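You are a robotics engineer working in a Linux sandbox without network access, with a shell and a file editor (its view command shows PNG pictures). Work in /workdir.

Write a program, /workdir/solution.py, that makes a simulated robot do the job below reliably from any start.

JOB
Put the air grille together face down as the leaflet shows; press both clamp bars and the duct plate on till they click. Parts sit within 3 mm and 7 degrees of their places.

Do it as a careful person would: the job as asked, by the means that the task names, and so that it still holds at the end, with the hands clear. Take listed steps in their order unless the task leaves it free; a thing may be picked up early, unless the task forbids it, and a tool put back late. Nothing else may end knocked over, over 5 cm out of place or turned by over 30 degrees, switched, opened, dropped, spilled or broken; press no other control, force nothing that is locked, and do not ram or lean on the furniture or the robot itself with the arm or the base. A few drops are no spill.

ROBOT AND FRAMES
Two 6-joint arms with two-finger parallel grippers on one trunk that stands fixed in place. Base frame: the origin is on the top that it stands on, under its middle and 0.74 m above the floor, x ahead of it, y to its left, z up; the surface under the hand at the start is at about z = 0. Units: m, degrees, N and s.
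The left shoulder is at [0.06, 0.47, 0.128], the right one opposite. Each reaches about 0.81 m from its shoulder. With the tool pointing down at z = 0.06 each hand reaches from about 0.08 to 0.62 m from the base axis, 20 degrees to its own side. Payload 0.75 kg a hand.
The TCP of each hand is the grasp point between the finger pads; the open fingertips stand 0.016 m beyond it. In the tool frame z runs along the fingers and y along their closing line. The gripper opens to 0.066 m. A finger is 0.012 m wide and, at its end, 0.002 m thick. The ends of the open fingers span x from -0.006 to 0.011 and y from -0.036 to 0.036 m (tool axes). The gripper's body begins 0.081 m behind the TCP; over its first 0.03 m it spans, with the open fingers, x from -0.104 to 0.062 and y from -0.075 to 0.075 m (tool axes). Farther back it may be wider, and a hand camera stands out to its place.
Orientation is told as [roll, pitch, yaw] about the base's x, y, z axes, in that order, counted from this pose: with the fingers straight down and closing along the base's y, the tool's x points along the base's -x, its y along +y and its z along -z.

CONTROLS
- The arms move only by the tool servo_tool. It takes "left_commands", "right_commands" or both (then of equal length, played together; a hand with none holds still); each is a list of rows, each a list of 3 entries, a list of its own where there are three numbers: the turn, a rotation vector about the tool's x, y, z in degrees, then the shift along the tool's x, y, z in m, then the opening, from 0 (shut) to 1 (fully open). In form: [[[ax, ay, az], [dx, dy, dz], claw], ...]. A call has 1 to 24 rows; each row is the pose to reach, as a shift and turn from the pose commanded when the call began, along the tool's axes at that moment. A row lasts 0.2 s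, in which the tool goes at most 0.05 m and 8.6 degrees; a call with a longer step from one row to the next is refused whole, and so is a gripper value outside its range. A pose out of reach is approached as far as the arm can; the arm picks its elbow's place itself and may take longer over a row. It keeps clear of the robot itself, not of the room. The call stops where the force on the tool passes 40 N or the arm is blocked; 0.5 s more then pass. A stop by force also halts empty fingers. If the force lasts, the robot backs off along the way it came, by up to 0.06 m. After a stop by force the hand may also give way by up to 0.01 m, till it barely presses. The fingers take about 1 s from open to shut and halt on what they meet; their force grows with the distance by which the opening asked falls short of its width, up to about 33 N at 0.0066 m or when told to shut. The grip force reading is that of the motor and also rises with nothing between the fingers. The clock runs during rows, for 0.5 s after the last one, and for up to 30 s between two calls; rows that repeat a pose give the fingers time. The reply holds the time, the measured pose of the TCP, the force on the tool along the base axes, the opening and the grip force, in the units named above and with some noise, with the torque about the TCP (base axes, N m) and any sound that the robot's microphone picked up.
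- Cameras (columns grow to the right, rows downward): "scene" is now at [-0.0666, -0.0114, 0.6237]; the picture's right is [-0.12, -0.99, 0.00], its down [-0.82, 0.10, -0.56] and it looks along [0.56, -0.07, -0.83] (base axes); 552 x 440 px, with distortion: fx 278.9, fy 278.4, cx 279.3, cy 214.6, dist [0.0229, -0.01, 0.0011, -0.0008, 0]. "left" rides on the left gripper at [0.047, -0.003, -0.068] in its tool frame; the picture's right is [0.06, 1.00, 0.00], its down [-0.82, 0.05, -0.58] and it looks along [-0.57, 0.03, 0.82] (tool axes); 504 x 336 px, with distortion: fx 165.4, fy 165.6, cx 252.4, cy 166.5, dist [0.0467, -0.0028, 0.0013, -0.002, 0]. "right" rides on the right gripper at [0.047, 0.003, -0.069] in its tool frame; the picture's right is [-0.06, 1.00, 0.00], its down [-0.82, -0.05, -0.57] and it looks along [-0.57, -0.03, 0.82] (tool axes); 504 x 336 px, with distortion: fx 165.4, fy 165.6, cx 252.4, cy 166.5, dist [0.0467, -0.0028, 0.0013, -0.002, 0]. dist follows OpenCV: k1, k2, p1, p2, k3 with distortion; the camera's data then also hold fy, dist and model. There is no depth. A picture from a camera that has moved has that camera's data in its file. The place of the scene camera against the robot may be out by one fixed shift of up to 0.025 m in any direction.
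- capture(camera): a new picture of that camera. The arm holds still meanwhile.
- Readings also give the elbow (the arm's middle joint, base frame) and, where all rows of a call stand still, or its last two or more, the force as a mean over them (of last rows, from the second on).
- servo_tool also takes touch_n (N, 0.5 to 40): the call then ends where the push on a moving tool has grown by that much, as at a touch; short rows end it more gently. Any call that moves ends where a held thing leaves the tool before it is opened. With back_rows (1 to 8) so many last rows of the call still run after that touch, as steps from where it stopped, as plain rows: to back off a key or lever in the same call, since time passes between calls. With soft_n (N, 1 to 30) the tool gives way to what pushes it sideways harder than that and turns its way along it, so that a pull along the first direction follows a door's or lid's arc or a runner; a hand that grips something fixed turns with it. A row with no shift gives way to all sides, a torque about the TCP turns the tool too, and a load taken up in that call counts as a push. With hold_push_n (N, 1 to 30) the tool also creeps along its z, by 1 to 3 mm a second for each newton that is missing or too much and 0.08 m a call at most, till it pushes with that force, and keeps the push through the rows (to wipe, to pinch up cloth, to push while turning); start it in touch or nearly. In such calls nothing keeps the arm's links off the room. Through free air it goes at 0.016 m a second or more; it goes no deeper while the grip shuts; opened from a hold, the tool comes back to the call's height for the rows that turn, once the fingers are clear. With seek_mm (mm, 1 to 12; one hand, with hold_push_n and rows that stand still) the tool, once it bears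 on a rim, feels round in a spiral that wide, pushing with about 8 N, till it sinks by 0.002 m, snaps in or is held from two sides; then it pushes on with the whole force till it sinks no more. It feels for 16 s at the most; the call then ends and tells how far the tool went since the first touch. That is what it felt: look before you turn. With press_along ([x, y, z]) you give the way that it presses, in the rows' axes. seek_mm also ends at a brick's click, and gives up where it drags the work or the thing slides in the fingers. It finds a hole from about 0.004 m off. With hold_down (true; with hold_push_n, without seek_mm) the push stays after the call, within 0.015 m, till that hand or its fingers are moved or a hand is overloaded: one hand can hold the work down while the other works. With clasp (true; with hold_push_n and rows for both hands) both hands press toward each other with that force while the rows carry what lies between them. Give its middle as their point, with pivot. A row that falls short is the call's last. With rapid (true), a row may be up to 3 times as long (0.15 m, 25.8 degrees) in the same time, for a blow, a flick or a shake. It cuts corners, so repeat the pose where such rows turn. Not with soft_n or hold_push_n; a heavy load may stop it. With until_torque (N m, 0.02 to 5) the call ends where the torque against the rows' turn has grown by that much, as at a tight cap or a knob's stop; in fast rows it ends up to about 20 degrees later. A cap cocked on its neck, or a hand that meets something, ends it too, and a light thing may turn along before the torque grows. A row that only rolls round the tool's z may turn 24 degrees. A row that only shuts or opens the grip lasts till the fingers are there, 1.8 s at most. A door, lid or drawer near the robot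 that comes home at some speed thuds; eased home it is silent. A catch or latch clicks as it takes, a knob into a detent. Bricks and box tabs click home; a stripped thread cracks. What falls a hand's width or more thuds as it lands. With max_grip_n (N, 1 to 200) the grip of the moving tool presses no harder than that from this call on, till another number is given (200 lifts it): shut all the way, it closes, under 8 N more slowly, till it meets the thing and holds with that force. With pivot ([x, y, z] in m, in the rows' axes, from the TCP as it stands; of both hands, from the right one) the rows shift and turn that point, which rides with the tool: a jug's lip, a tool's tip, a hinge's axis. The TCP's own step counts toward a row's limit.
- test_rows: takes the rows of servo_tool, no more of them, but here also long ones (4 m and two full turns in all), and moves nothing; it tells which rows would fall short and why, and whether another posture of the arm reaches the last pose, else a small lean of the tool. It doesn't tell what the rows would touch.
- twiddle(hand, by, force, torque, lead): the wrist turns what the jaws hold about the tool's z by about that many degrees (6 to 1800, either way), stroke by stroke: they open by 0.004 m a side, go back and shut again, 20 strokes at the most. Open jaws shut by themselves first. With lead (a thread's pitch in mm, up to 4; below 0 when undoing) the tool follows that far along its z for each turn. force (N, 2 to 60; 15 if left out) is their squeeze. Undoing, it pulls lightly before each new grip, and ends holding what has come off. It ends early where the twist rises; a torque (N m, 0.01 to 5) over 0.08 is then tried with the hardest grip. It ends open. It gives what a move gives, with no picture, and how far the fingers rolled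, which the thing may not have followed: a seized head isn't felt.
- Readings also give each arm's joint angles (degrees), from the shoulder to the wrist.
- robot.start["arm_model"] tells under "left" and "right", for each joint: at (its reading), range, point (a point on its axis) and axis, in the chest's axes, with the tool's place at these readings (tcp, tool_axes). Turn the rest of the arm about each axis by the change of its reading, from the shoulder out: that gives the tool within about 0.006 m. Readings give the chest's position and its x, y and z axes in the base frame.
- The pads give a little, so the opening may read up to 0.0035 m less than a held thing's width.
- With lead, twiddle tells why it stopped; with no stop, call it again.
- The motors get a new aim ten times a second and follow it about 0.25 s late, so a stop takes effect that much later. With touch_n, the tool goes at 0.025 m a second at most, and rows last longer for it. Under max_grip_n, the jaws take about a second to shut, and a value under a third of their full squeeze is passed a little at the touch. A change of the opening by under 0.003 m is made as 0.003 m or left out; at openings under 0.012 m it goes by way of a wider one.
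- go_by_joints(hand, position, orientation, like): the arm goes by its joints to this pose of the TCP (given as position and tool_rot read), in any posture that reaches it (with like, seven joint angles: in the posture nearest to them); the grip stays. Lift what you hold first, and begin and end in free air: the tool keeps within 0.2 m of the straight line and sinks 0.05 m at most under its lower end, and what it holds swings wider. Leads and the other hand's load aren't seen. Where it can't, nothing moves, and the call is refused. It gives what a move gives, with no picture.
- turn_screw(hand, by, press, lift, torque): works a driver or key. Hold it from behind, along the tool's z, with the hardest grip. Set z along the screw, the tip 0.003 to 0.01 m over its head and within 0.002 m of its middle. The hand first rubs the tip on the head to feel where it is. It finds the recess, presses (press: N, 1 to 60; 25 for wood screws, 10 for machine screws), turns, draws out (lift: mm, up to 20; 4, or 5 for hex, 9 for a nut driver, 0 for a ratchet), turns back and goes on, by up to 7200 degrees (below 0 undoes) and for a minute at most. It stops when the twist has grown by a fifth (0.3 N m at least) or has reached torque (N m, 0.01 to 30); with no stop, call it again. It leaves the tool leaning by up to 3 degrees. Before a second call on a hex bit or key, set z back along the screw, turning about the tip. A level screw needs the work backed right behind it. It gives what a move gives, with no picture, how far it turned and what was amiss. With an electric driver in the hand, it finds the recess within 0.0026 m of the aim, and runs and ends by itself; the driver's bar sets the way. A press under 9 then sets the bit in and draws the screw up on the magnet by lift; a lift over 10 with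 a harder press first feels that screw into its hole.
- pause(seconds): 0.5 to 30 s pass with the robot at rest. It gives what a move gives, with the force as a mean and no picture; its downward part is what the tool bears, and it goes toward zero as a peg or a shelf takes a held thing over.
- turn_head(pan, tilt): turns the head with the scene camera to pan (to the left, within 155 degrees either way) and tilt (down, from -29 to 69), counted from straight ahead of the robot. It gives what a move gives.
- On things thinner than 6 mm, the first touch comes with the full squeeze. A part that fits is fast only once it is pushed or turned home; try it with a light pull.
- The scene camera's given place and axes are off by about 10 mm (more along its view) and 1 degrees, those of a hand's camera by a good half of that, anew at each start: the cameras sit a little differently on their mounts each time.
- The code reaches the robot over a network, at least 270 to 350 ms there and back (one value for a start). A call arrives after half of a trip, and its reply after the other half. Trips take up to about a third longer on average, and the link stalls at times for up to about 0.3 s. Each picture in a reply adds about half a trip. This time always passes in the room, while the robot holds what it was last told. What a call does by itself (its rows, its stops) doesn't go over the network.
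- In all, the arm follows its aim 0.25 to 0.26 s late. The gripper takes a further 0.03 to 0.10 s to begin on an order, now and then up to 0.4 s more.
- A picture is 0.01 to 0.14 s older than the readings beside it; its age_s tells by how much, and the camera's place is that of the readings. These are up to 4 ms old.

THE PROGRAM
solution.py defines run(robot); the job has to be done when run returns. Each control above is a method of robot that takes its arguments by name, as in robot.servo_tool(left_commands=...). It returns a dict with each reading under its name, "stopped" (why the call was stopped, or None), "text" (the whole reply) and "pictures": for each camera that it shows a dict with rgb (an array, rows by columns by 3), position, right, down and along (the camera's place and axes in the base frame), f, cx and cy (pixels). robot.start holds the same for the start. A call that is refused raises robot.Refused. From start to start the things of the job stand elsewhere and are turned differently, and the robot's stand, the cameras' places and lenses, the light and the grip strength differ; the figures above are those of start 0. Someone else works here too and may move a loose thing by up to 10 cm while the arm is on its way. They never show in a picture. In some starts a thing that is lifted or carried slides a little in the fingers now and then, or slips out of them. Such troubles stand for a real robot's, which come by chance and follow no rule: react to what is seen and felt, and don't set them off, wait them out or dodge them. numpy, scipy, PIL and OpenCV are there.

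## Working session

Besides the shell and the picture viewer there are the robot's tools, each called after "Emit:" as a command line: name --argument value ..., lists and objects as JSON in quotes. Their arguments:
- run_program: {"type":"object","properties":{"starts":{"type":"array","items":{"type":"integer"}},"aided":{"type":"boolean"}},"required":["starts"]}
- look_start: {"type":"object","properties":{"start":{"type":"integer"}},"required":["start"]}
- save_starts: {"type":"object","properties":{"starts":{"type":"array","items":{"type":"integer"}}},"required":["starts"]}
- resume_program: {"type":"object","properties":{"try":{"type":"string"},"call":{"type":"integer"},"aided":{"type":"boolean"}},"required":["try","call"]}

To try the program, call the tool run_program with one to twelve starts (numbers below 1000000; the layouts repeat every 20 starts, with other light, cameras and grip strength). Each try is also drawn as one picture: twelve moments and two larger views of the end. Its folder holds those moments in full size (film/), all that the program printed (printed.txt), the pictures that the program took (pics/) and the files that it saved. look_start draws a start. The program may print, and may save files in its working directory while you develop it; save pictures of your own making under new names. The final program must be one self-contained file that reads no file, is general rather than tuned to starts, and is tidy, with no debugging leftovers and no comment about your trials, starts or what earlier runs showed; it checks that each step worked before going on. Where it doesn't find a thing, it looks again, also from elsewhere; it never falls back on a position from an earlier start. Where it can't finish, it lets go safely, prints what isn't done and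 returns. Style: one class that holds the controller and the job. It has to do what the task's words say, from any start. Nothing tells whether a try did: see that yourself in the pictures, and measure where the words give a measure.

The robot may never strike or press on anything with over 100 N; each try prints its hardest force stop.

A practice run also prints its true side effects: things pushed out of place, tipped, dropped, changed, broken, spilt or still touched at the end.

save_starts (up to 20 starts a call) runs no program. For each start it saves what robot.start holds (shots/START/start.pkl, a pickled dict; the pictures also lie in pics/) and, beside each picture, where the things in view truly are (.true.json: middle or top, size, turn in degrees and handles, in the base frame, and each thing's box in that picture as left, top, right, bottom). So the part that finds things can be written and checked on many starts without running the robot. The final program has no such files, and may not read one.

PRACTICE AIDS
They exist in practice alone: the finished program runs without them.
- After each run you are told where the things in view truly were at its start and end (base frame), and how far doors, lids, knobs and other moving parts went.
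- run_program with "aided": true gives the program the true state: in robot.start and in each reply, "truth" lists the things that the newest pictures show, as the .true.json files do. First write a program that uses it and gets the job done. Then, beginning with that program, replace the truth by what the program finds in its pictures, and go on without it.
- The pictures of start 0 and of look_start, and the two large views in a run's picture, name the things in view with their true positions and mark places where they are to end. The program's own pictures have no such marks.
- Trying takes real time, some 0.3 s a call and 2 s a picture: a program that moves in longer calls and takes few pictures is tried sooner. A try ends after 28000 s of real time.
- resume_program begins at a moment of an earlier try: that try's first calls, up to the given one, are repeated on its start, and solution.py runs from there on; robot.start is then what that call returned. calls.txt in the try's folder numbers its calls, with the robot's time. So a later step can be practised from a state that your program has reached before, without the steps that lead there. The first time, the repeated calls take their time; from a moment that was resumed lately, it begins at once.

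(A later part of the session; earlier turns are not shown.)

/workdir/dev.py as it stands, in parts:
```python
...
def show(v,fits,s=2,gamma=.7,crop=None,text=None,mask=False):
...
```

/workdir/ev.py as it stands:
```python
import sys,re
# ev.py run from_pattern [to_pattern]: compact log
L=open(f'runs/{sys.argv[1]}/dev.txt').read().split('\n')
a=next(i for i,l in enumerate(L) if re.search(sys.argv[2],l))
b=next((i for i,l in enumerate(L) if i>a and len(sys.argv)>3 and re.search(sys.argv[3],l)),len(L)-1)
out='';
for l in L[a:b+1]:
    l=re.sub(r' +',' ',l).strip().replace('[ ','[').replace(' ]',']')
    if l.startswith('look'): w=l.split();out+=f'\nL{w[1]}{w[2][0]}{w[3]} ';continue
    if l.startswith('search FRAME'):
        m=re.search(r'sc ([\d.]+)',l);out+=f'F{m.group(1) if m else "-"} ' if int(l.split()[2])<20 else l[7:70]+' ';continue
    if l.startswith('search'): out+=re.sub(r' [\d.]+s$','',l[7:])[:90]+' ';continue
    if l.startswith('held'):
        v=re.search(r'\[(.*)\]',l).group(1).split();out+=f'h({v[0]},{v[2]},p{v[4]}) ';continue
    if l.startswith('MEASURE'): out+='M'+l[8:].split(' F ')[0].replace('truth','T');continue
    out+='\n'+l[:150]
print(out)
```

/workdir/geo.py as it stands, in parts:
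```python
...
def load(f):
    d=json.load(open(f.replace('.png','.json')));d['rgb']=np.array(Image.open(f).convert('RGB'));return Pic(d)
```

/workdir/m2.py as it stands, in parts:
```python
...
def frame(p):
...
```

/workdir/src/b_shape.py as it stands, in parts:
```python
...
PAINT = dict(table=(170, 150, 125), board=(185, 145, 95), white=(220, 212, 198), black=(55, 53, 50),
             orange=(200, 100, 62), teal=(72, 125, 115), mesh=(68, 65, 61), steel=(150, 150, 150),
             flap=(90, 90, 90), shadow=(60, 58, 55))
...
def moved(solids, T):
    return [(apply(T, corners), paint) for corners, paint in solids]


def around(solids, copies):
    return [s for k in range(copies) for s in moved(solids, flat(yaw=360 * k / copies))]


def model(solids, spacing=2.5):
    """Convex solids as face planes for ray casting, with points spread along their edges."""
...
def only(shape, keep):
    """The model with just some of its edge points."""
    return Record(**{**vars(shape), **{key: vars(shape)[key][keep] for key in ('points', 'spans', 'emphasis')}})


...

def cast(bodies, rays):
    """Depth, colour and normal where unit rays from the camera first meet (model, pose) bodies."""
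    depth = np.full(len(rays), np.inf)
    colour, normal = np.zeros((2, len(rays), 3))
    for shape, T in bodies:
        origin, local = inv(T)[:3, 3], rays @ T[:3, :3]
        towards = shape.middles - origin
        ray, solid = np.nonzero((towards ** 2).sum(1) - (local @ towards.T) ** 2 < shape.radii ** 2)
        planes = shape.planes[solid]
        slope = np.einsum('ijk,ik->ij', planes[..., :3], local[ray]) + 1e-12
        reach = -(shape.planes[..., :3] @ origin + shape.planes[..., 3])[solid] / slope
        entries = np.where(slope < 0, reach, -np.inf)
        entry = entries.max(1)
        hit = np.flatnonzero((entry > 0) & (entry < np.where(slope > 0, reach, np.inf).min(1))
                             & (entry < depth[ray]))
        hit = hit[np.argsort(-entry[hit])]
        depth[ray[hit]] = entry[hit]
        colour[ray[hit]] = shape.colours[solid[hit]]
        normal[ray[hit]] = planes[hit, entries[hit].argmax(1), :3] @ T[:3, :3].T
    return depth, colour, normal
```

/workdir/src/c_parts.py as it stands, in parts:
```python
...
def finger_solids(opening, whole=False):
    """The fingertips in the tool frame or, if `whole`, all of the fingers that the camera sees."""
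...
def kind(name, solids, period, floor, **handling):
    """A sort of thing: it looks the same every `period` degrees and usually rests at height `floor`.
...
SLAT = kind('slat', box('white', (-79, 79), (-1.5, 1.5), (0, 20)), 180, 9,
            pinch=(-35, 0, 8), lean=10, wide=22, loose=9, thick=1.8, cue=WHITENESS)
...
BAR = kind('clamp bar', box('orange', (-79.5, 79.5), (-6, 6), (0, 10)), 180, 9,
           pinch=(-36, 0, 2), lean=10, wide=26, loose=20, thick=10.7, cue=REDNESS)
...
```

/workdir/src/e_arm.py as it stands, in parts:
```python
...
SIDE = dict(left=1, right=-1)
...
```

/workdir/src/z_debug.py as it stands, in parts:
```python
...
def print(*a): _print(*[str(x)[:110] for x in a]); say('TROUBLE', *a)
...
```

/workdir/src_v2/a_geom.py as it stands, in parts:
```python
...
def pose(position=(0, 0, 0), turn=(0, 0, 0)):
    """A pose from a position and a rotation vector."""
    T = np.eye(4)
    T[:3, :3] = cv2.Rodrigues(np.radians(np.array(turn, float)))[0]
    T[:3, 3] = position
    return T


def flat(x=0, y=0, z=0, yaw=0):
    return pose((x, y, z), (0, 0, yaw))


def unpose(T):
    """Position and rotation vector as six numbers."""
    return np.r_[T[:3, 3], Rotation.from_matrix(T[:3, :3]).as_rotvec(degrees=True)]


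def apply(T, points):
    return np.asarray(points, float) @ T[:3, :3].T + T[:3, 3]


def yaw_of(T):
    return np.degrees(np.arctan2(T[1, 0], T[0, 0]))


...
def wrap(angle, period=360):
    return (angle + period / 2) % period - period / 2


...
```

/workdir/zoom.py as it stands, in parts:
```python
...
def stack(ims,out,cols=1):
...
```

```bash
cd /workdir && python ev.py 018_start3 "TROUBLE.*not seen" "did not go in" | cut -c1-150 | head -24; grep -h "out of reach" runs/018_start3/dev.txt | head -1 | cut -c1-520; cat runs/01[78]_*/dev.txt | grep -oE "search [a-zA-Z_ ]+ [0-9]+ sc [0-9.]+ seen [0-9]+" | python -c "
import sys,re,collections,numpy as np
G=collections.defaultdict(list)
for l in sys.stdin:
    m=re.match(r'search (.+) (\d+) sc ([\d.]+) seen (\d+)',l);G[m[1].split()[-1].upper(),int(m[2])].append((float(m[3]),int(m[4])))
for k,v in sorted(G.items()):
    v=np.array(v)
    if len(v)>8: print(k,len(v),np.sort(v[:,0])[:3],np.median(v[:,0]),np.sort(v[:,1])[:3],np.median(v[:,1]))"
```

```text
TROUBLE clamp bar: the clamp bar is not seen in the other hand
>> recover [] {'let_go': True} #563
>> put_back ['right'] {} #569
grip right 20 -> 19.4 #580 0.1
TROUBLE clamp bar: row 1 steps farther than a row can; nothing moved
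>> recover [] {'let_go': False} #580
#583 servo_tool !! None ['right hand out of reach, approached as far as the arm can: row 2 (row 2: joint 5 at its end (1 is at the shoulder); short by
>> find_frame [] {} #585
#586 servo_tool !! None ['right hand out of reach, approached as far as the arm can: row 2 (row 2: joint 5 at its end (1 is at the shoulder); short by
#587 servo_tool !! None ['left hand out of reach, approached as far as the arm can: row 12 (row 12: the arm would meet the other arm; short by 0.017 m
L125l#588 FRAME 120 sc 0.63 seen 1422 d [-2.2 -0.3 -0.6 -0.2 -0. -0.6] [0 
TROUBLE clamp bar: row 1 steps farther than a row can; nothing moved
>> recover [] {'let_go': True} #588
#590 servo_tool !! None ['right hand out of reach, approached as far as the arm can: row 2 (row 2: joint 5 at its end (1 is at the shoulder); short by
#591 servo_tool !! None ['right hand out of reach, approached as far as the arm can: row 1 (row 1: joint 5 at its end (1 is at the shoulder); short by
#592 servo_tool !! None ['right hand out of reach, approached as far as the arm can: row 1 (row 1: joint 5 at its end (1 is at the shoulder); short by
>> find_frame [] {} #594
L126l#597 FRAME 120 sc 0.61 seen 1856 d [0.5 0.7 0.9 -0.3 -0. -0.1] [0.54 
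>> hunt ['clamp bar'] {} #598
L127r#600 BAR 120 sc 0.86 seen 138 d [-34. 1.6 25.5 -1.5 -4.6 0.6] [] 
L128r#602 BAR 20 sc 0.64 seen 240 d [2.7 -2.4 2.1 2.3 -1.9 -1.1] [0.54] 
PLAN right BAR 8 lean 10 at [235.5 -7.9 27.9 -4.3 -5.7 -88.5] tidy False
L129r#604 BAR 6 sc 0.71 seen 238 d [1.1 0.1 1.8 0.4 -0.3 0.1] [] 
  #503 servo_tool !! None ['right hand out of reach, approached as far as the arm can: row 4 (row 4: joint 5 at its end (1 is at the shoulder); short by 0.003 m and 2.0 degrees)'] {}
('BAR', 1) 32 [0.58 0.69 0.72] 0.805 [195. 205. 207.] 217.5
('BAR', 6) 49 [0.63 0.68 0.68] 0.75 [ 27. 213. 218.] 254.0
('BAR', 20) 52 [0.4  0.52 0.63] 0.8 [10. 11. 76.] 235.0
('BAR', 120) 20 [0.43 0.68 0.7 ] 0.795 [36. 61. 68.] 173.0
('BAR', 400) 20 [0.74 0.75 0.75] 0.805 [73. 73. 75.] 84.0
('CASSETTE', 1) 15 [0.61 0.61 0.61] 0.65 [783. 847. 892.] 960.0
('CASSETTE', 6) 15 [0.73 0.75 0.76] 0.79 [911. 928. 970.] 1001.0
('CASSETTE', 15) 58 [0.57 0.57 0.58] 0.66 [400. 437. 446.] 540.5
('CASSETTE', 20) 15 [0.68 0.72 0.74] 0.79 [ 952. 1034. 1044.] 1070.0
('CASSETTE', 35) 18 [0.55 0.59 0.63] 0.685 [878. 882. 898.] 932.0
('CASSETTE', 55) 18 [0.59 0.6  0.6 ] 0.64 [815. 862. 864.] 920.5
('CASSETTE', 400) 18 [0.64 0.67 0.68] 0.74 [417. 439. 453.] 506.5
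('FRAME', 5) 675 [0.5  0.51 0.52] 0.66 [180. 203. 206.] 1305.0
('FRAME', 6) 120 [0.43 0.44 0.44] 0.71 [238. 239. 242.] 460.0
('FRAME', 9) 197 [0.57 0.6  0.6 ] 0.75 [400. 418. 418.] 1637.0
('FRAME', 12) 189 [0.52 0.56 0.57] 0.76 [216. 223. 225.] 1318.0
('FRAME', 15) 66 [0.56 0.62 0.62] 0.73 [449. 477. 486.] 982.5
('FRAME', 35) 36 [0.6  0.62 0.63] 0.67 [1365. 1399. 1474.] 1672.5
('FRAME', 55) 36 [0.59 0.61 0.63] 0.75 [1268. 1308. 1429.] 1602.0
('FRAME', 110) 14 [0.59 0.63 0.63] 0.76 [1345. 1444. 1500.] 1590.0
('FRAME', 120) 15 [0.61 0.63 0.68] 0.82 [1422. 1545. 1632.] 1782.0
('FRAME', 400) 18 [0.63 0.64 0.67] 0.72 [681. 688. 704.] 821.0
('PLATE', 1) 15 [0.67 0.69 0.69] 0.73 [567. 581. 601.] 633.0
('PLATE', 6) 16 [0.55 0.69 0.69] 0.715 [507. 534. 547.] 609.0
('PLATE', 15) 60 [0.45 0.51 0.51] 0.63 [280. 281. 285.] 335.0
('PLATE', 20) 17 [0.31 0.74 0.74] 0.77 [579. 593. 603.] 624.0
('PLATE', 400) 16 [0.54 0.63 0.64] 0.66 [199. 221. 227.] 238.0
('SHUTTER', 1) 14 [0.79 0.81 0.82] 0.85 [432. 467. 475.] 489.0
('SHUTTER', 6) 14 [0.73 0.74 0.74] 0.765 [457. 459. 462.] 481.0
('SHUTTER', 20) 14 [0.76 0.8  0.82] 0.85 [434. 443. 456.] 471.5
('SHUTTER', 400) 16 [0.46 0.47 0.51] 0.69 [109. 118. 118.] 133.5
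('SLAT', 1) 119 [0.8  0.82 0.84] 0.93 [205. 206. 206.] 245.0
('SLAT', 6) 127 [0.68 0.71 0.71] 0.84 [226. 227. 227.] 273.0
('SLAT', 12) 127 [0.09 0.77 0.78] 0.87 [164. 189. 190.] 250.0
('SLATS', 35) 12 [0.75 0.78 0.79] 0.82 [1261. 1287. 1334.] 1369.0
('SLATS', 55) 12 [0.74 0.77 0.79] 0.805 [1133. 1166. 1183.] 1206.5
('SLATS', 400) 12 [0.66 0.71 0.75] 0.77 [568. 588. 589.] 665.0
```

```bash
cd /workdir && cp -r src src_v3 && python - <<'EOF'
s=open('src/b_shape.py').read()
a=s.index('def cast(')
s=s[:a]+'''def cast(bodies, eye, rays):
    """Depth, colour and normal where unit rays from the eye first meet (model, pose) bodies."""
    depth = np.full(len(rays), np.inf)
    colour, normal = np.zeros((2, len(rays), 3))
    for shape, T in bodies:
        origin, local = apply(inv(T), eye), rays @ T[:3, :3]
'''+s[s.index("        towards = shape.middles - origin"):]
open('src/b_shape.py','w').write(s)
EOF
cat > src/d_vision.py <<'EOF'

# ---------------------------------------------------------------- fitting models to pictures

CHANNELS = np.array([[0.3, 0.5, 0.2], [2.5, -2.5, 0], [0, 2.5, -2.5]])    # light, red-green, green-blue


def distort(view, points):
    """Pixels of points given in the camera's frame."""
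    x, y = np.moveaxis(points[..., :2] / np.maximum(points[..., 2:], 1), -1, 0)
    k1, k2, p1, p2 = view.dist[:4]
    r = np.minimum(x * x + y * y, 6)
    gain = 1 + k1 * r + k2 * r * r
    return np.stack([x * gain + 2 * p1 * x * y + p2 * (r + 2 * x * x),
                     y * gain + 2 * p2 * x * y + p1 * (r + 2 * y * y)], -1) * view.focal + view.centre


def project(view, points):
    return distort(view, apply(inv(view.camera), points))


def rays_of(view, pixels):
    rays = np.c_[(pixels - view.centre) / view.focal, np.ones(len(pixels))]
    for _ in range(8):
        rays[:, :2] += 0.8 * (pixels - distort(view, 10 * rays)) / view.focal
    return rays @ view.camera[:3, :3].T / norm(rays, axis=1, keepdims=True)


def make_view(picture):
    """A picture with its lens and, as `camera`, its pose as the robot reports it."""
    camera = np.eye(4)
    axes = np.transpose([picture['right'], picture['down'], picture['along']])
    camera[:3, :3] = Rotation.from_matrix(axes).as_matrix()
    camera[:3, 3] = 1000 * np.array(picture['position'])
    rgb = cv2.GaussianBlur(np.asarray(picture['rgb'], np.float32), (0, 0), 0.6)
    return Record(rgb=rgb, camera=camera, dist=picture['dist'], size=np.array(rgb.shape[1::-1]),
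                  focal=np.array([picture['f'], picture['fy']]), centre=np.array([picture['cx'], picture['cy']]),
                  hidden=np.zeros(rgb.shape[:2], bool), explained=np.zeros((8, *rgb.shape[:2]), bool),
                  fingers=[], maps={})


def features(rgb):
    """Brightness and two colour differences, in a form that does not change with the exposure."""
    return np.log(rgb + 20) @ CHANNELS.T.astype(np.float32)


def bearing(vectors):
    """Directions in the picture, in sixteenths of a turn."""
    return np.arctan2(vectors[:, 1], vectors[:, 0]) * 8 / np.pi


def outline(view, shape, T, others=(), ground='table', clip=True):
    """The edges of a model at pose T that should show, and the step across each."""
    eye, points = view.camera[:3, 3], apply(T, shape.points)
    pixels = project(view, points)
    seen = (points - eye) @ view.camera[:3, 2] > 10
    if clip:
        seen &= ((pixels > 3) & (pixels < view.size - 4)).all(1)
        seen[seen] = ~view.hidden[tuple(pixels[seen].round().astype(int).T[::-1])] | (shape.emphasis[seen] > 1)
    index = np.flatnonzero(seen)
    bodies = [(shape, T), *others, *(view.fingers if clip else ())]
    distance = norm(points[index] - eye, axis=1)
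    free = cast(bodies, eye, (points[index] - eye) / distance[:, None])[0] > distance - 0.3
    index, distance = index[free], distance[free]
    along = project(view, apply(T, shape.points[index] + shape.spans[index] / 10)) - pixels[index]
    length = norm(along, axis=1) + 1e-9
    across = along[:, ::-1] * (-1, 1) / length[:, None]
    step, bend, joined, facing = 0, 0, True, 0
    for side in (-1, 1):
        rays = rays_of(view, pixels[index] + 0.6 * side * across)
        depth, colour, normal = cast(bodies, eye, rays)
        shade = 0.55 + 0.45 * np.maximum(normal @ T[:3, 2], 0) ** 2
        step = step + side * features(np.where(np.isinf(depth)[:, None], PAINT[ground], colour * shade[:, None]))
        near = abs(depth - distance) < 0.025 * distance
        joined = joined & near
        facing = facing + side * ((depth < 1.2 * distance) * (1 + normal @ T[:3, 2]) + near)
        bend = bend + side * np.array([rays * np.minimum(depth, 1e4)[:, None], normal])
    # Inside corners and the line where a part stands lie in shadow: little brightness step shows there.
    shaded = joined & ((bend[0] * bend[1]).sum(1) < 0) | (shape.points[index, 2] < 0.1)
    step[shaded, 0] -= np.clip(step[shaded, 0], -0.55, 0.55)
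    # The outline of an orange or teal part is told by its colour alone.
    coloured = abs(step[:, 1]) > 0.8
    step[coloured, 0] = 0
    contrast = norm(step, axis=1)
    keep = contrast > 0.25
    weight = np.minimum(10 * length, 4) * np.minimum(contrast, 0.7) * np.where(shaded, 0.4, 1)
    return Record(view=view, points=shape.points[index[keep]], pixels=pixels[index[keep]],
                  across=across[keep], step=step[keep] / contrast[keep, None], weight=weight[keep],
                  outward=-np.sign(facing[keep]), emphasis=(weight * shape.emphasis[index])[keep],
                  faint=np.where(coloured, 0.1, 0.05)[keep, None])


def explain(view, bodies):
    """Marks the edges of things that are known, by direction, so that they are not taken for another thing's."""
    marks = np.zeros(view.explained.shape, np.uint8)
    for shape, T in bodies:
        edges = outline(view, shape, T, bodies)
        u, v = edges.pixels.round().astype(int).T
        for rounded in (np.floor, np.ceil):
            marks[rounded(bearing(edges.across)).astype(int) % 8, v, u] = 1
    view.explained = np.array([cv2.dilate(mark, np.ones((5, 5), np.uint8)) for mark in marks]) > 0
    view.maps.clear()


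def crossings(edges, reach):
    """Offsets and strengths of the picture's steps of the expected kind across each edge point."""
    offsets = np.arange(-reach - 1.5, reach + 1.6, 0.5)
    grid = edges.pixels[:, None] + offsets[:, None] * edges.across[:, None]
    along = edges.across[:, None, ::-1] * (-1, 1)
    rgb = sum(cv2.remap(edges.view.rgb, (grid + k * along).astype(np.float32), None, cv2.INTER_CUBIC,
                        borderMode=cv2.BORDER_REPLICATE) for k in (-1, 0, 1)) / 3 + 20
    rgb = np.maximum(rgb, 10)
    light = rgb @ CHANNELS[0]
    profile = (rgb / light[..., None]) @ CHANNELS.T
    profile[..., 0] = light / light.mean(1, keepdims=True)
    change = profile[:, 2:] - profile[:, :-2]
    slope = np.einsum('ijk,ik->ij', change, edges.step)
    before, here, after = slope[:, :-2], slope[:, 1:-1], slope[:, 2:]
    u, v = np.moveaxis(np.clip(grid[:, 2:-2] + 0.5, 0, edges.view.size - 1).astype(int), -1, 0)
    explained = edges.view.explained[bearing(edges.across).round().astype(int)[:, None] % 8, v, u]
    peak = (here > before) & (here >= after) & (here > 0) & ~explained
    fine = 0.25 * (before - after) / np.minimum(before - 2 * here + after, -1e-9)
    return offsets[2:-2] + fine * peak, peak * here ** 2 / (here ** 2 + edges.faint ** 2)


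def refine(views, shape, T, slack, others=(), ground='table', prior=None, reaches=(6, 3, 2)):
    """Fits a model's pose to one or more pictures.

    `slack` is how far it may be from `prior` along and about each of the model's own axes.
    Gives the pose and, as its score, the share of the expected edges that were found.
    """
    prior, swell = T if prior is None else prior, 0
    # Glare and blur make a thin part look thicker by `swell` pixels, which must not pass for nearness.
    stiffness = np.diag(1 / np.square([*slack, 1 if shape.emphasis.max() > 1 else 0.01]))
    nudges = [pose(d[:3], d[3:]) for d in np.eye(6) * 0.01]
    for reach in reaches:
        outlines = [outline(view, shape, T, others, ground) for view in views]
        outlines = [edges for edges in outlines if len(edges.points) >= 8]
        if not outlines:
            return Record(pose=T, score=0.0)
        offsets, strength = map(np.concatenate, zip(*(crossings(edges, reach) for edges in outlines)))
        weight, emphasis, outward = map(np.concatenate, zip(*((e.weight, e.emphasis, e.outward) for e in outlines)))

        def shift(at):
            moves = [((project(e.view, apply(at, e.points)) - e.pixels) * e.across).sum(1) for e in outlines]
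            return np.concatenate(moves) + swell * outward

        for blur in np.geomspace(reach / 2, max(reach / 6, 0.45), 6):
            now = shift(T)
            gaps = offsets - now[:, None]
            votes = strength * np.exp(-0.5 * (gaps / blur) ** 2)
            weights = emphasis / (votes.sum(1) + 0.15) / (8 * blur ** 2)
            rates = np.transpose([(shift(T @ nudge) - now) / 0.01 for nudge in nudges] + [outward])
            certainty = rates.T @ (rates * (weights * votes.sum(1))[:, None]) + stiffness
            pull = rates.T @ (weights * (votes * gaps).sum(1)) - stiffness @ [*unpose(inv(prior) @ T), swell]
            change = np.linalg.solve(certainty, pull)
            T, swell = T @ pose(change[:3], change[3:6]), swell + change[6]
    found = (strength * np.exp(-0.5 * ((offsets - shift(T)[:, None]) / 0.7) ** 2)).max(1)
    return Record(pose=T, score=np.average(found, weights=emphasis) * min(weight.sum() / len(views) / 60, 1))


def step_maps(view, tolerance):
    """For each channel and 16 directions: how clear a rising step lies within `tolerance` pixels."""
    if tolerance not in view.maps:
        image = cv2.GaussianBlur(features(view.rgb), (0, 0), 0.6)
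        dx, dy = (cv2.Sobel(image, cv2.CV_32F, *order, scale=1 / 8) for order in ((1, 0), (0, 1)))
        size = np.hypot(dx, dy)
        clear = size ** 2 / (size ** 2 + 0.05 ** 2) * ~view.hidden[..., None]
        kernel = cv2.getStructuringElement(cv2.MORPH_ELLIPSE, (2 * tolerance + 1,) * 2)
        maps = []
        for k, angle in enumerate(np.arange(16, dtype=np.float32) * np.float32(np.pi / 8)):
            match = np.maximum((dx * np.cos(angle) + dy * np.sin(angle)) / (size + 1e-6), 0) ** 8
            match[view.explained[k % 8]] = 0
            maps.append(cv2.GaussianBlur(cv2.dilate(clear * match, kernel), (0, 0), 1))
        view.maps[tolerance] = np.array(maps)
    return view.maps[tolerance]


def sweep(views, shape, T, shifts, tolerance, others=(), ground='table'):
    """How well the model matches at pose T moved by each of the shifts."""
    outlines = [outline(view, shape, T, others, ground, clip=False) for view in views]
    hopeful = np.arange(len(shifts))
    for count in (40 // len(views), 160 // len(views)):
        matches, weight = 0, 0.2 * count * len(views)
        for edges in (edges for edges in outlines if len(edges.points) >= 8):
            view, total = edges.view, np.cumsum(edges.emphasis)
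            pick = np.searchsorted(total, (np.arange(count) + 0.5) / count * total[-1])
            channel = abs(edges.step[pick]).argmax(1)
            direction = bearing(edges.across[pick] * np.sign(edges.step[pick, channel])[:, None]).round().astype(int)
            points = apply(inv(view.camera) @ T, edges.points[pick]) + (shifts[hopeful] @ view.camera[:3, :3])[:, None]
            pixels = distort(view, points.astype(np.float32))
            inside = ((pixels > 0) & (pixels < view.size - 1)).all(2)
            u, v = np.moveaxis(np.clip(pixels + 0.5, 0, view.size - 1).astype(int), -1, 0)
            inside &= ~view.hidden[v, u]
            matches = matches + (step_maps(view, tolerance)[direction % 16, v, u, channel] * inside).sum(1)
            weight = weight + inside.sum(1)
        scores = np.zeros(len(shifts))
        scores[hopeful] = matches / weight
        hopeful = np.argsort(-scores)[:max(50, len(shifts) // 12)]
    return scores


def search(views, kind, around, reach, turn, slack, others=(), tries=2, heights=(0,), tilts=((0, 0),)):
    """Fits of a thing that lies within `reach` and `turn` of the pose `around`, best first.

    `others` are the bodies that may hide it; `heights` and `tilts` are further ways in which it may be off.
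    """
    distance = np.mean([norm((around - view.camera)[:3, 3]) for view in views])
    tolerance = 2 if distance > 400 else 3
    step = tolerance * distance / views[0].focal[0]
    tiles = int(np.ceil(reach / (0.25 * distance)))
    grid = np.linspace(-1, 1, 2 * int(np.ceil(reach / tiles / step)) + 1) * reach / tiles
    shifts = np.array(list(product(grid, grid, heights))) @ around[:3, :3].T
    middles = (2 * np.arange(tiles) + 1) * reach / tiles - reach
    turn = min(turn, kind.period / 2)
    yaws = np.linspace(-turn, turn, 1 + 2 * int(turn / min(np.degrees(2 * step / kind.radius), 15) + 0.7))
    candidates = []
    for x, y, yaw, tilt in product(middles, middles, yaws if len(yaws) > 1 else [0], tilts):
        T = around @ flat(x, y, 0, yaw) @ pose(turn=(*tilt, 0))
        scores = sweep(views, kind.shape, T, shifts, tolerance, others if reach < 100 else (), kind.ground)
        candidates += [(scores[i], pose(shifts[i]) @ T) for i in np.argsort(-scores)[:40]]
    starts = []
    for score, T in sorted(candidates, key=lambda c: -c[0]):
        if len(starts) < tries and score > 0.15 and all(gap(kind, T, S) > 4 * step for S in starts):
            starts.append(T)
    near = reach <= 15
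    if near:
        starts += [around @ flat(x) for x in ((0, -5, 5) if kind.slim else (0,))]
    fits = [refine(views, kind.shape, T, slack, others, kind.ground, around if near else T, (2 * tolerance + 1, 4, 3, 2))
            for T in starts]
    distinct = []
    for fit in sorted(fits, key=lambda fit: 0.004 * near * gap(kind, fit.pose, around) - fit.score):
        back = apply(fit.pose, [(x, 0, 10) for x in range(-70, 71, 10)])
        if kind.name == BAR.name and max(redness(view, back) for view in views) < 0.42:
            continue
        if all(gap(kind, fit.pose, better.pose) > 8 for better in distinct):
            distinct.append(fit)
    return distinct


def gap(kind, A, B):
    """How far apart two poses of a thing lie on the table, at its rim."""
    return norm(A[:2, 3] - B[:2, 3]) + kind.radius * abs(np.radians(wrap(yaw_of(A) - yaw_of(B), kind.period))) / 2


def redness(view, points):
    """How much redder than most of the picture it is at these points."""
    u, v = np.clip(project(view, points).round(), 0, view.size - 1).astype(int).T
    if view.hidden[v, u].all():
        return 0
    usual = np.median(features(view.rgb[::4, ::4][~view.hidden[::4, ::4]])[:, 1])
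    return np.median(features(view.rgb[v, u][~view.hidden[v, u]])[:, 1]) - usual


def follow_ends(view, kind, T, lengthwise):
    """Corrects the pose of a slat or bar in the fingers (its x pointing away) from where its ends show.

    Its far end tells how it has turned about the pads, its near end how far it has slid `lengthwise`.
    """
    cue = np.log(view.rgb + 20) @ np.float32(kind.cue)
    length, width, top = kind.shape.points.max(0)

    def across(poses, x, z, rows):
        """The cue on the part and on both sides of it, some rows of pixels from a place on it."""
        left, right = (project(view, (poses @ (x, y, z, 1))[:, :3]) for y in (width, -width))
        beside = (right - left) * (0.5 + 2 / norm(right - left, axis=1, keepdims=True))
        pixels = np.float32([(left + right) / 2 + side * beside + (0, rows) for side in (0, -1, 1)])
        return cv2.remap(cue, pixels, None, cv2.INTER_LINEAR, borderValue=np.nan)

    def clear(rise):
        rise = np.nan_to_num(rise).clip(0)
        return rise ** 2 / (rise ** 2 + 0.07 ** 2) * (1 + 0.2 * np.minimum(rise, 0.5))

    pads, pitches = pose(np.add(kind.pinch, (0, 0, 3))), np.arange(-24, 24.1, 0.25)
    poses = np.array([T @ pads @ pose(turn=(0, pitch, 0)) @ inv(pads) for pitch in pitches])
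    before, end, beyond = (across(poses, x, top, rows) for x, rows in ((length - 14, 0), (length, -1.5), (length, 1.5)))
    far = clear(np.min([end[0] - beyond[0], *(end[0] - end[1:]), *(before[0] - before[1:])], 0)) - abs(pitches) / 200
    if far.max() > 0.8:
        T = poses[far.argmax()]
    if not lengthwise:
        return T
    shifts = np.arange(-6, 6.1, 0.25)
    poses = np.array([T @ flat(shift) for shift in shifts])
    end, beyond = across(poses, -length, 0, 1.5), across(poses, -length, 0, -1.5)
    near = clear(end[0] - np.maximum(beyond[0], end[1:].min(0))) - (shifts / 5) ** 2
    if kind is SLAT:
        near += clear(across(poses, -length, top, 1.5)[0] - across(poses, -length, top, -1.5)[0]) / 2
    return poses[near.argmax()]


def find_mount(view, hand, opening):
    """Where the camera really sits on the hand, from the outline of the fingertips."""
    side, lift = SIDE[hand], flat(z=11)
    nominal = flat(47, -3 * side, -68.8) @ pose(turn=(-2 * side, -35, 0)) @ flat(yaw=90 - 3.43 * side)
    tips = model(moved(finger_solids(opening), lift), 1)
    tips = only(tips, tips.points[:, 2] > 1.1)
    tips.emphasis[:] = 1
    T = view.camera @ inv(lift @ nominal)
    steps = np.arange(-21, 22, 1.5)
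    shifts = np.array(list(product(steps, steps, steps[::2]))) @ view.camera[:3, :3].T
    T = pose(shifts[sweep([view], tips, T, shifts, 2).argmax()]) @ T
    fit = refine([view], tips, T, (9, 9, 9, 0.5, 0.5, 0.5), reaches=(8, 5, 3, 2))
    return inv(fit.pose @ lift) @ view.camera


def hide_fingers(view, tool, opening):
    """Marks the part of a hand camera's picture that its own fingers cover."""
    view.fingers = [(model(finger_solids(opening, whole=True), 99), tool)]
    u, v = np.meshgrid(np.arange(1.5, view.size[0], 4), np.arange(1.5, view.size[1], 4))
    depth = cast(view.fingers, view.camera[:3, 3], rays_of(view, np.c_[u.ravel(), v.ravel()]))[0].reshape(u.shape)
    covered = cv2.resize(np.isfinite(depth).astype(np.uint8), tuple(view.size), interpolation=cv2.INTER_NEAREST)
    view.hidden = cv2.dilate(covered, np.ones((7, 7), np.uint8)) > 0
EOF
cat zoom.py; python - <<'EOF'
import pickle
d=pickle.load(open('/workdir/shots/0/start.pkl','rb'));print([k for k in d]);print(d['arm_model']['left'] if 'arm_model' in d else '')
EOF
```

```text
from PIL import Image, ImageDraw
import numpy as np
def z(f,box,s=6,gamma=1,rot=True,grid=False):
    im=Image.open(f).convert('RGB')
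    if rot: im=im.rotate(180)
    im=im.crop(box)
    a=(np.asarray(im)/255.)**gamma
    im=Image.fromarray((a*255).astype('uint8')).resize((int(im.width*s),int(im.height*s)),Image.BICUBIC)
    if grid:
        d=ImageDraw.Draw(im)
        for x in range(-(-box[0]//10)*10,box[2],10): d.line([((x-box[0]+.5)*s,0),((x-box[0]+.5)*s,8)],fill='yellow'); d.text(((x-box[0]+.5)*s,8),str(x),fill='yellow')
        for y in range(-(-box[1]//10)*10,box[3],10): d.line([(0,(y-box[1]+.5)*s),(8,(y-box[1]+.5)*s)],fill='yellow'); d.text((8,(y-box[1]+.5)*s),str(y),fill='yellow')
    return im
def stack(ims,out,cols=1):
    rows=[ims[i:i+cols] for i in range(0,len(ims),cols)]
    W=max(sum(i.width for i in r) for r in rows);H=sum(max(i.height for i in r) for r in rows)
    o=Image.new('RGB',(W,H));y=0
    for r in rows:
        x=0
        for i in r: o.paste(i,(x,y));x+=i.width
        y+=max(i.height for i in r)
    o.save(out)
['stopped', 'text', 'time', 'left_position', 'left_tool_rot', 'left_wrist_force', 'left_torque', 'left_grip_width', 'left_finger_force', 'left_joint angles', 'left_elbow', 'right_position', 'right_tool_rot', 'right_wrist_force', 'right_torque', 'right_grip_width', 'right_finger_force', 'right_joint angles', 'right_elbow', 'chest position', 'chest axes', 'head pan, tilt', 'pictures', 'arm_model']
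{'at': [24.07, 3.43, 0.0, 87.43, 0.05, 90.34, 23.85], 'range': [[-175.0, 175.0], [-104.0, 70.0], [0.0, 0.0], [2.0, 178.0], [-175.0, 175.0], [-105.0, 126.0], [-175.0, 175.0]], 'point': [[0.06, 0.47, -0.048], [0.06, 0.47, 0.0], [0.06, 0.47, 0.0], [0.1307, 0.4384, 0.2959], [0.3132, 0.3569, 0.2929], [0.4045, 0.3161, 0.2914], [0.4025, 0.3169, 0.1867]], 'axis': [[0.0, 0.0, -1.0], [0.4079, 0.913, 0.0], [0.0, 0.0, 0.0], [0.4079, 0.913, 0.0], [-0.9129, 0.4078, 0.0151], [0.4079, 0.913, -0.0009], [0.0195, -0.0077, 0.9998]], 'slides': [False, False, False, False, False, False, False], 'tcp': [0.4007, 0.3176, 0.0917], 'tool_axes': [[-0.9998, 0.0031, 0.0188], [0.0032, 1.0, 0.0077], [-0.0187, 0.0077, -0.9998]]}
```

```bash
cd /workdir && ls src src_v3 && wc -l src/*.py && grep -n "^def " src/d_vision.py | tr '\n' ' ' && tail -22 src/b_shape.py | head -10
```

```text
src:
a_geom.py
b_shape.py
c_parts.py
d_vision.py
e_arm.py
f_job.py
z_debug.py

src_v3:
a_geom.py
b_shape.py
c_parts.py
d_vision.py
e_arm.py
f_job.py
z_debug.py
   55 src/a_geom.py
   93 src/b_shape.py
   94 src/c_parts.py
  311 src/d_vision.py
  129 src/e_arm.py
  674 src/f_job.py
  126 src/z_debug.py
 1482 total
7:def distort(view, points): 17:def project(view, points): 21:def rays_of(view, pixels): 28:def make_view(picture): 41:def features(rgb): 46:def bearing(vectors): 51:def outline(view, shape, T, others=(), ground='table', clip=True): 92:def explain(view, bodies): 104:def crossings(edges, reach): 125:def refine(views, shape, T, slack, others=(), ground='table', prior=None, reaches=(6, 3, 2)): 161:def step_maps(view, tolerance): 178:def sweep(views, shape, T, shifts, tolerance, others=(), ground='table'): 202:def search(views, kind, around, reach, turn, slack, others=(), tries=2, heights=(0,), tilts=((0, 0),)): 240:def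 gap(kind, A, B): 245:def redness(view, points): 254:def follow_ends(view, kind, T, lengthwise): 290:def find_mount(view, hand, opening): 305:def hide_fingers(view, tool, opening): 
def cast(bodies, eye, rays):
    """Depth, colour and normal where unit rays from the eye first meet (model, pose) bodies."""
    depth = np.full(len(rays), np.inf)
    colour, normal = np.zeros((2, len(rays), 3))
    for shape, T in bodies:
        origin, local = apply(inv(T), eye), rays @ T[:3, :3]
        towards = shape.middles - origin
        ray, solid = np.nonzero((towards ** 2).sum(1) - (local @ towards.T) ** 2 < shape.radii ** 2)
        planes = shape.planes[solid]
```

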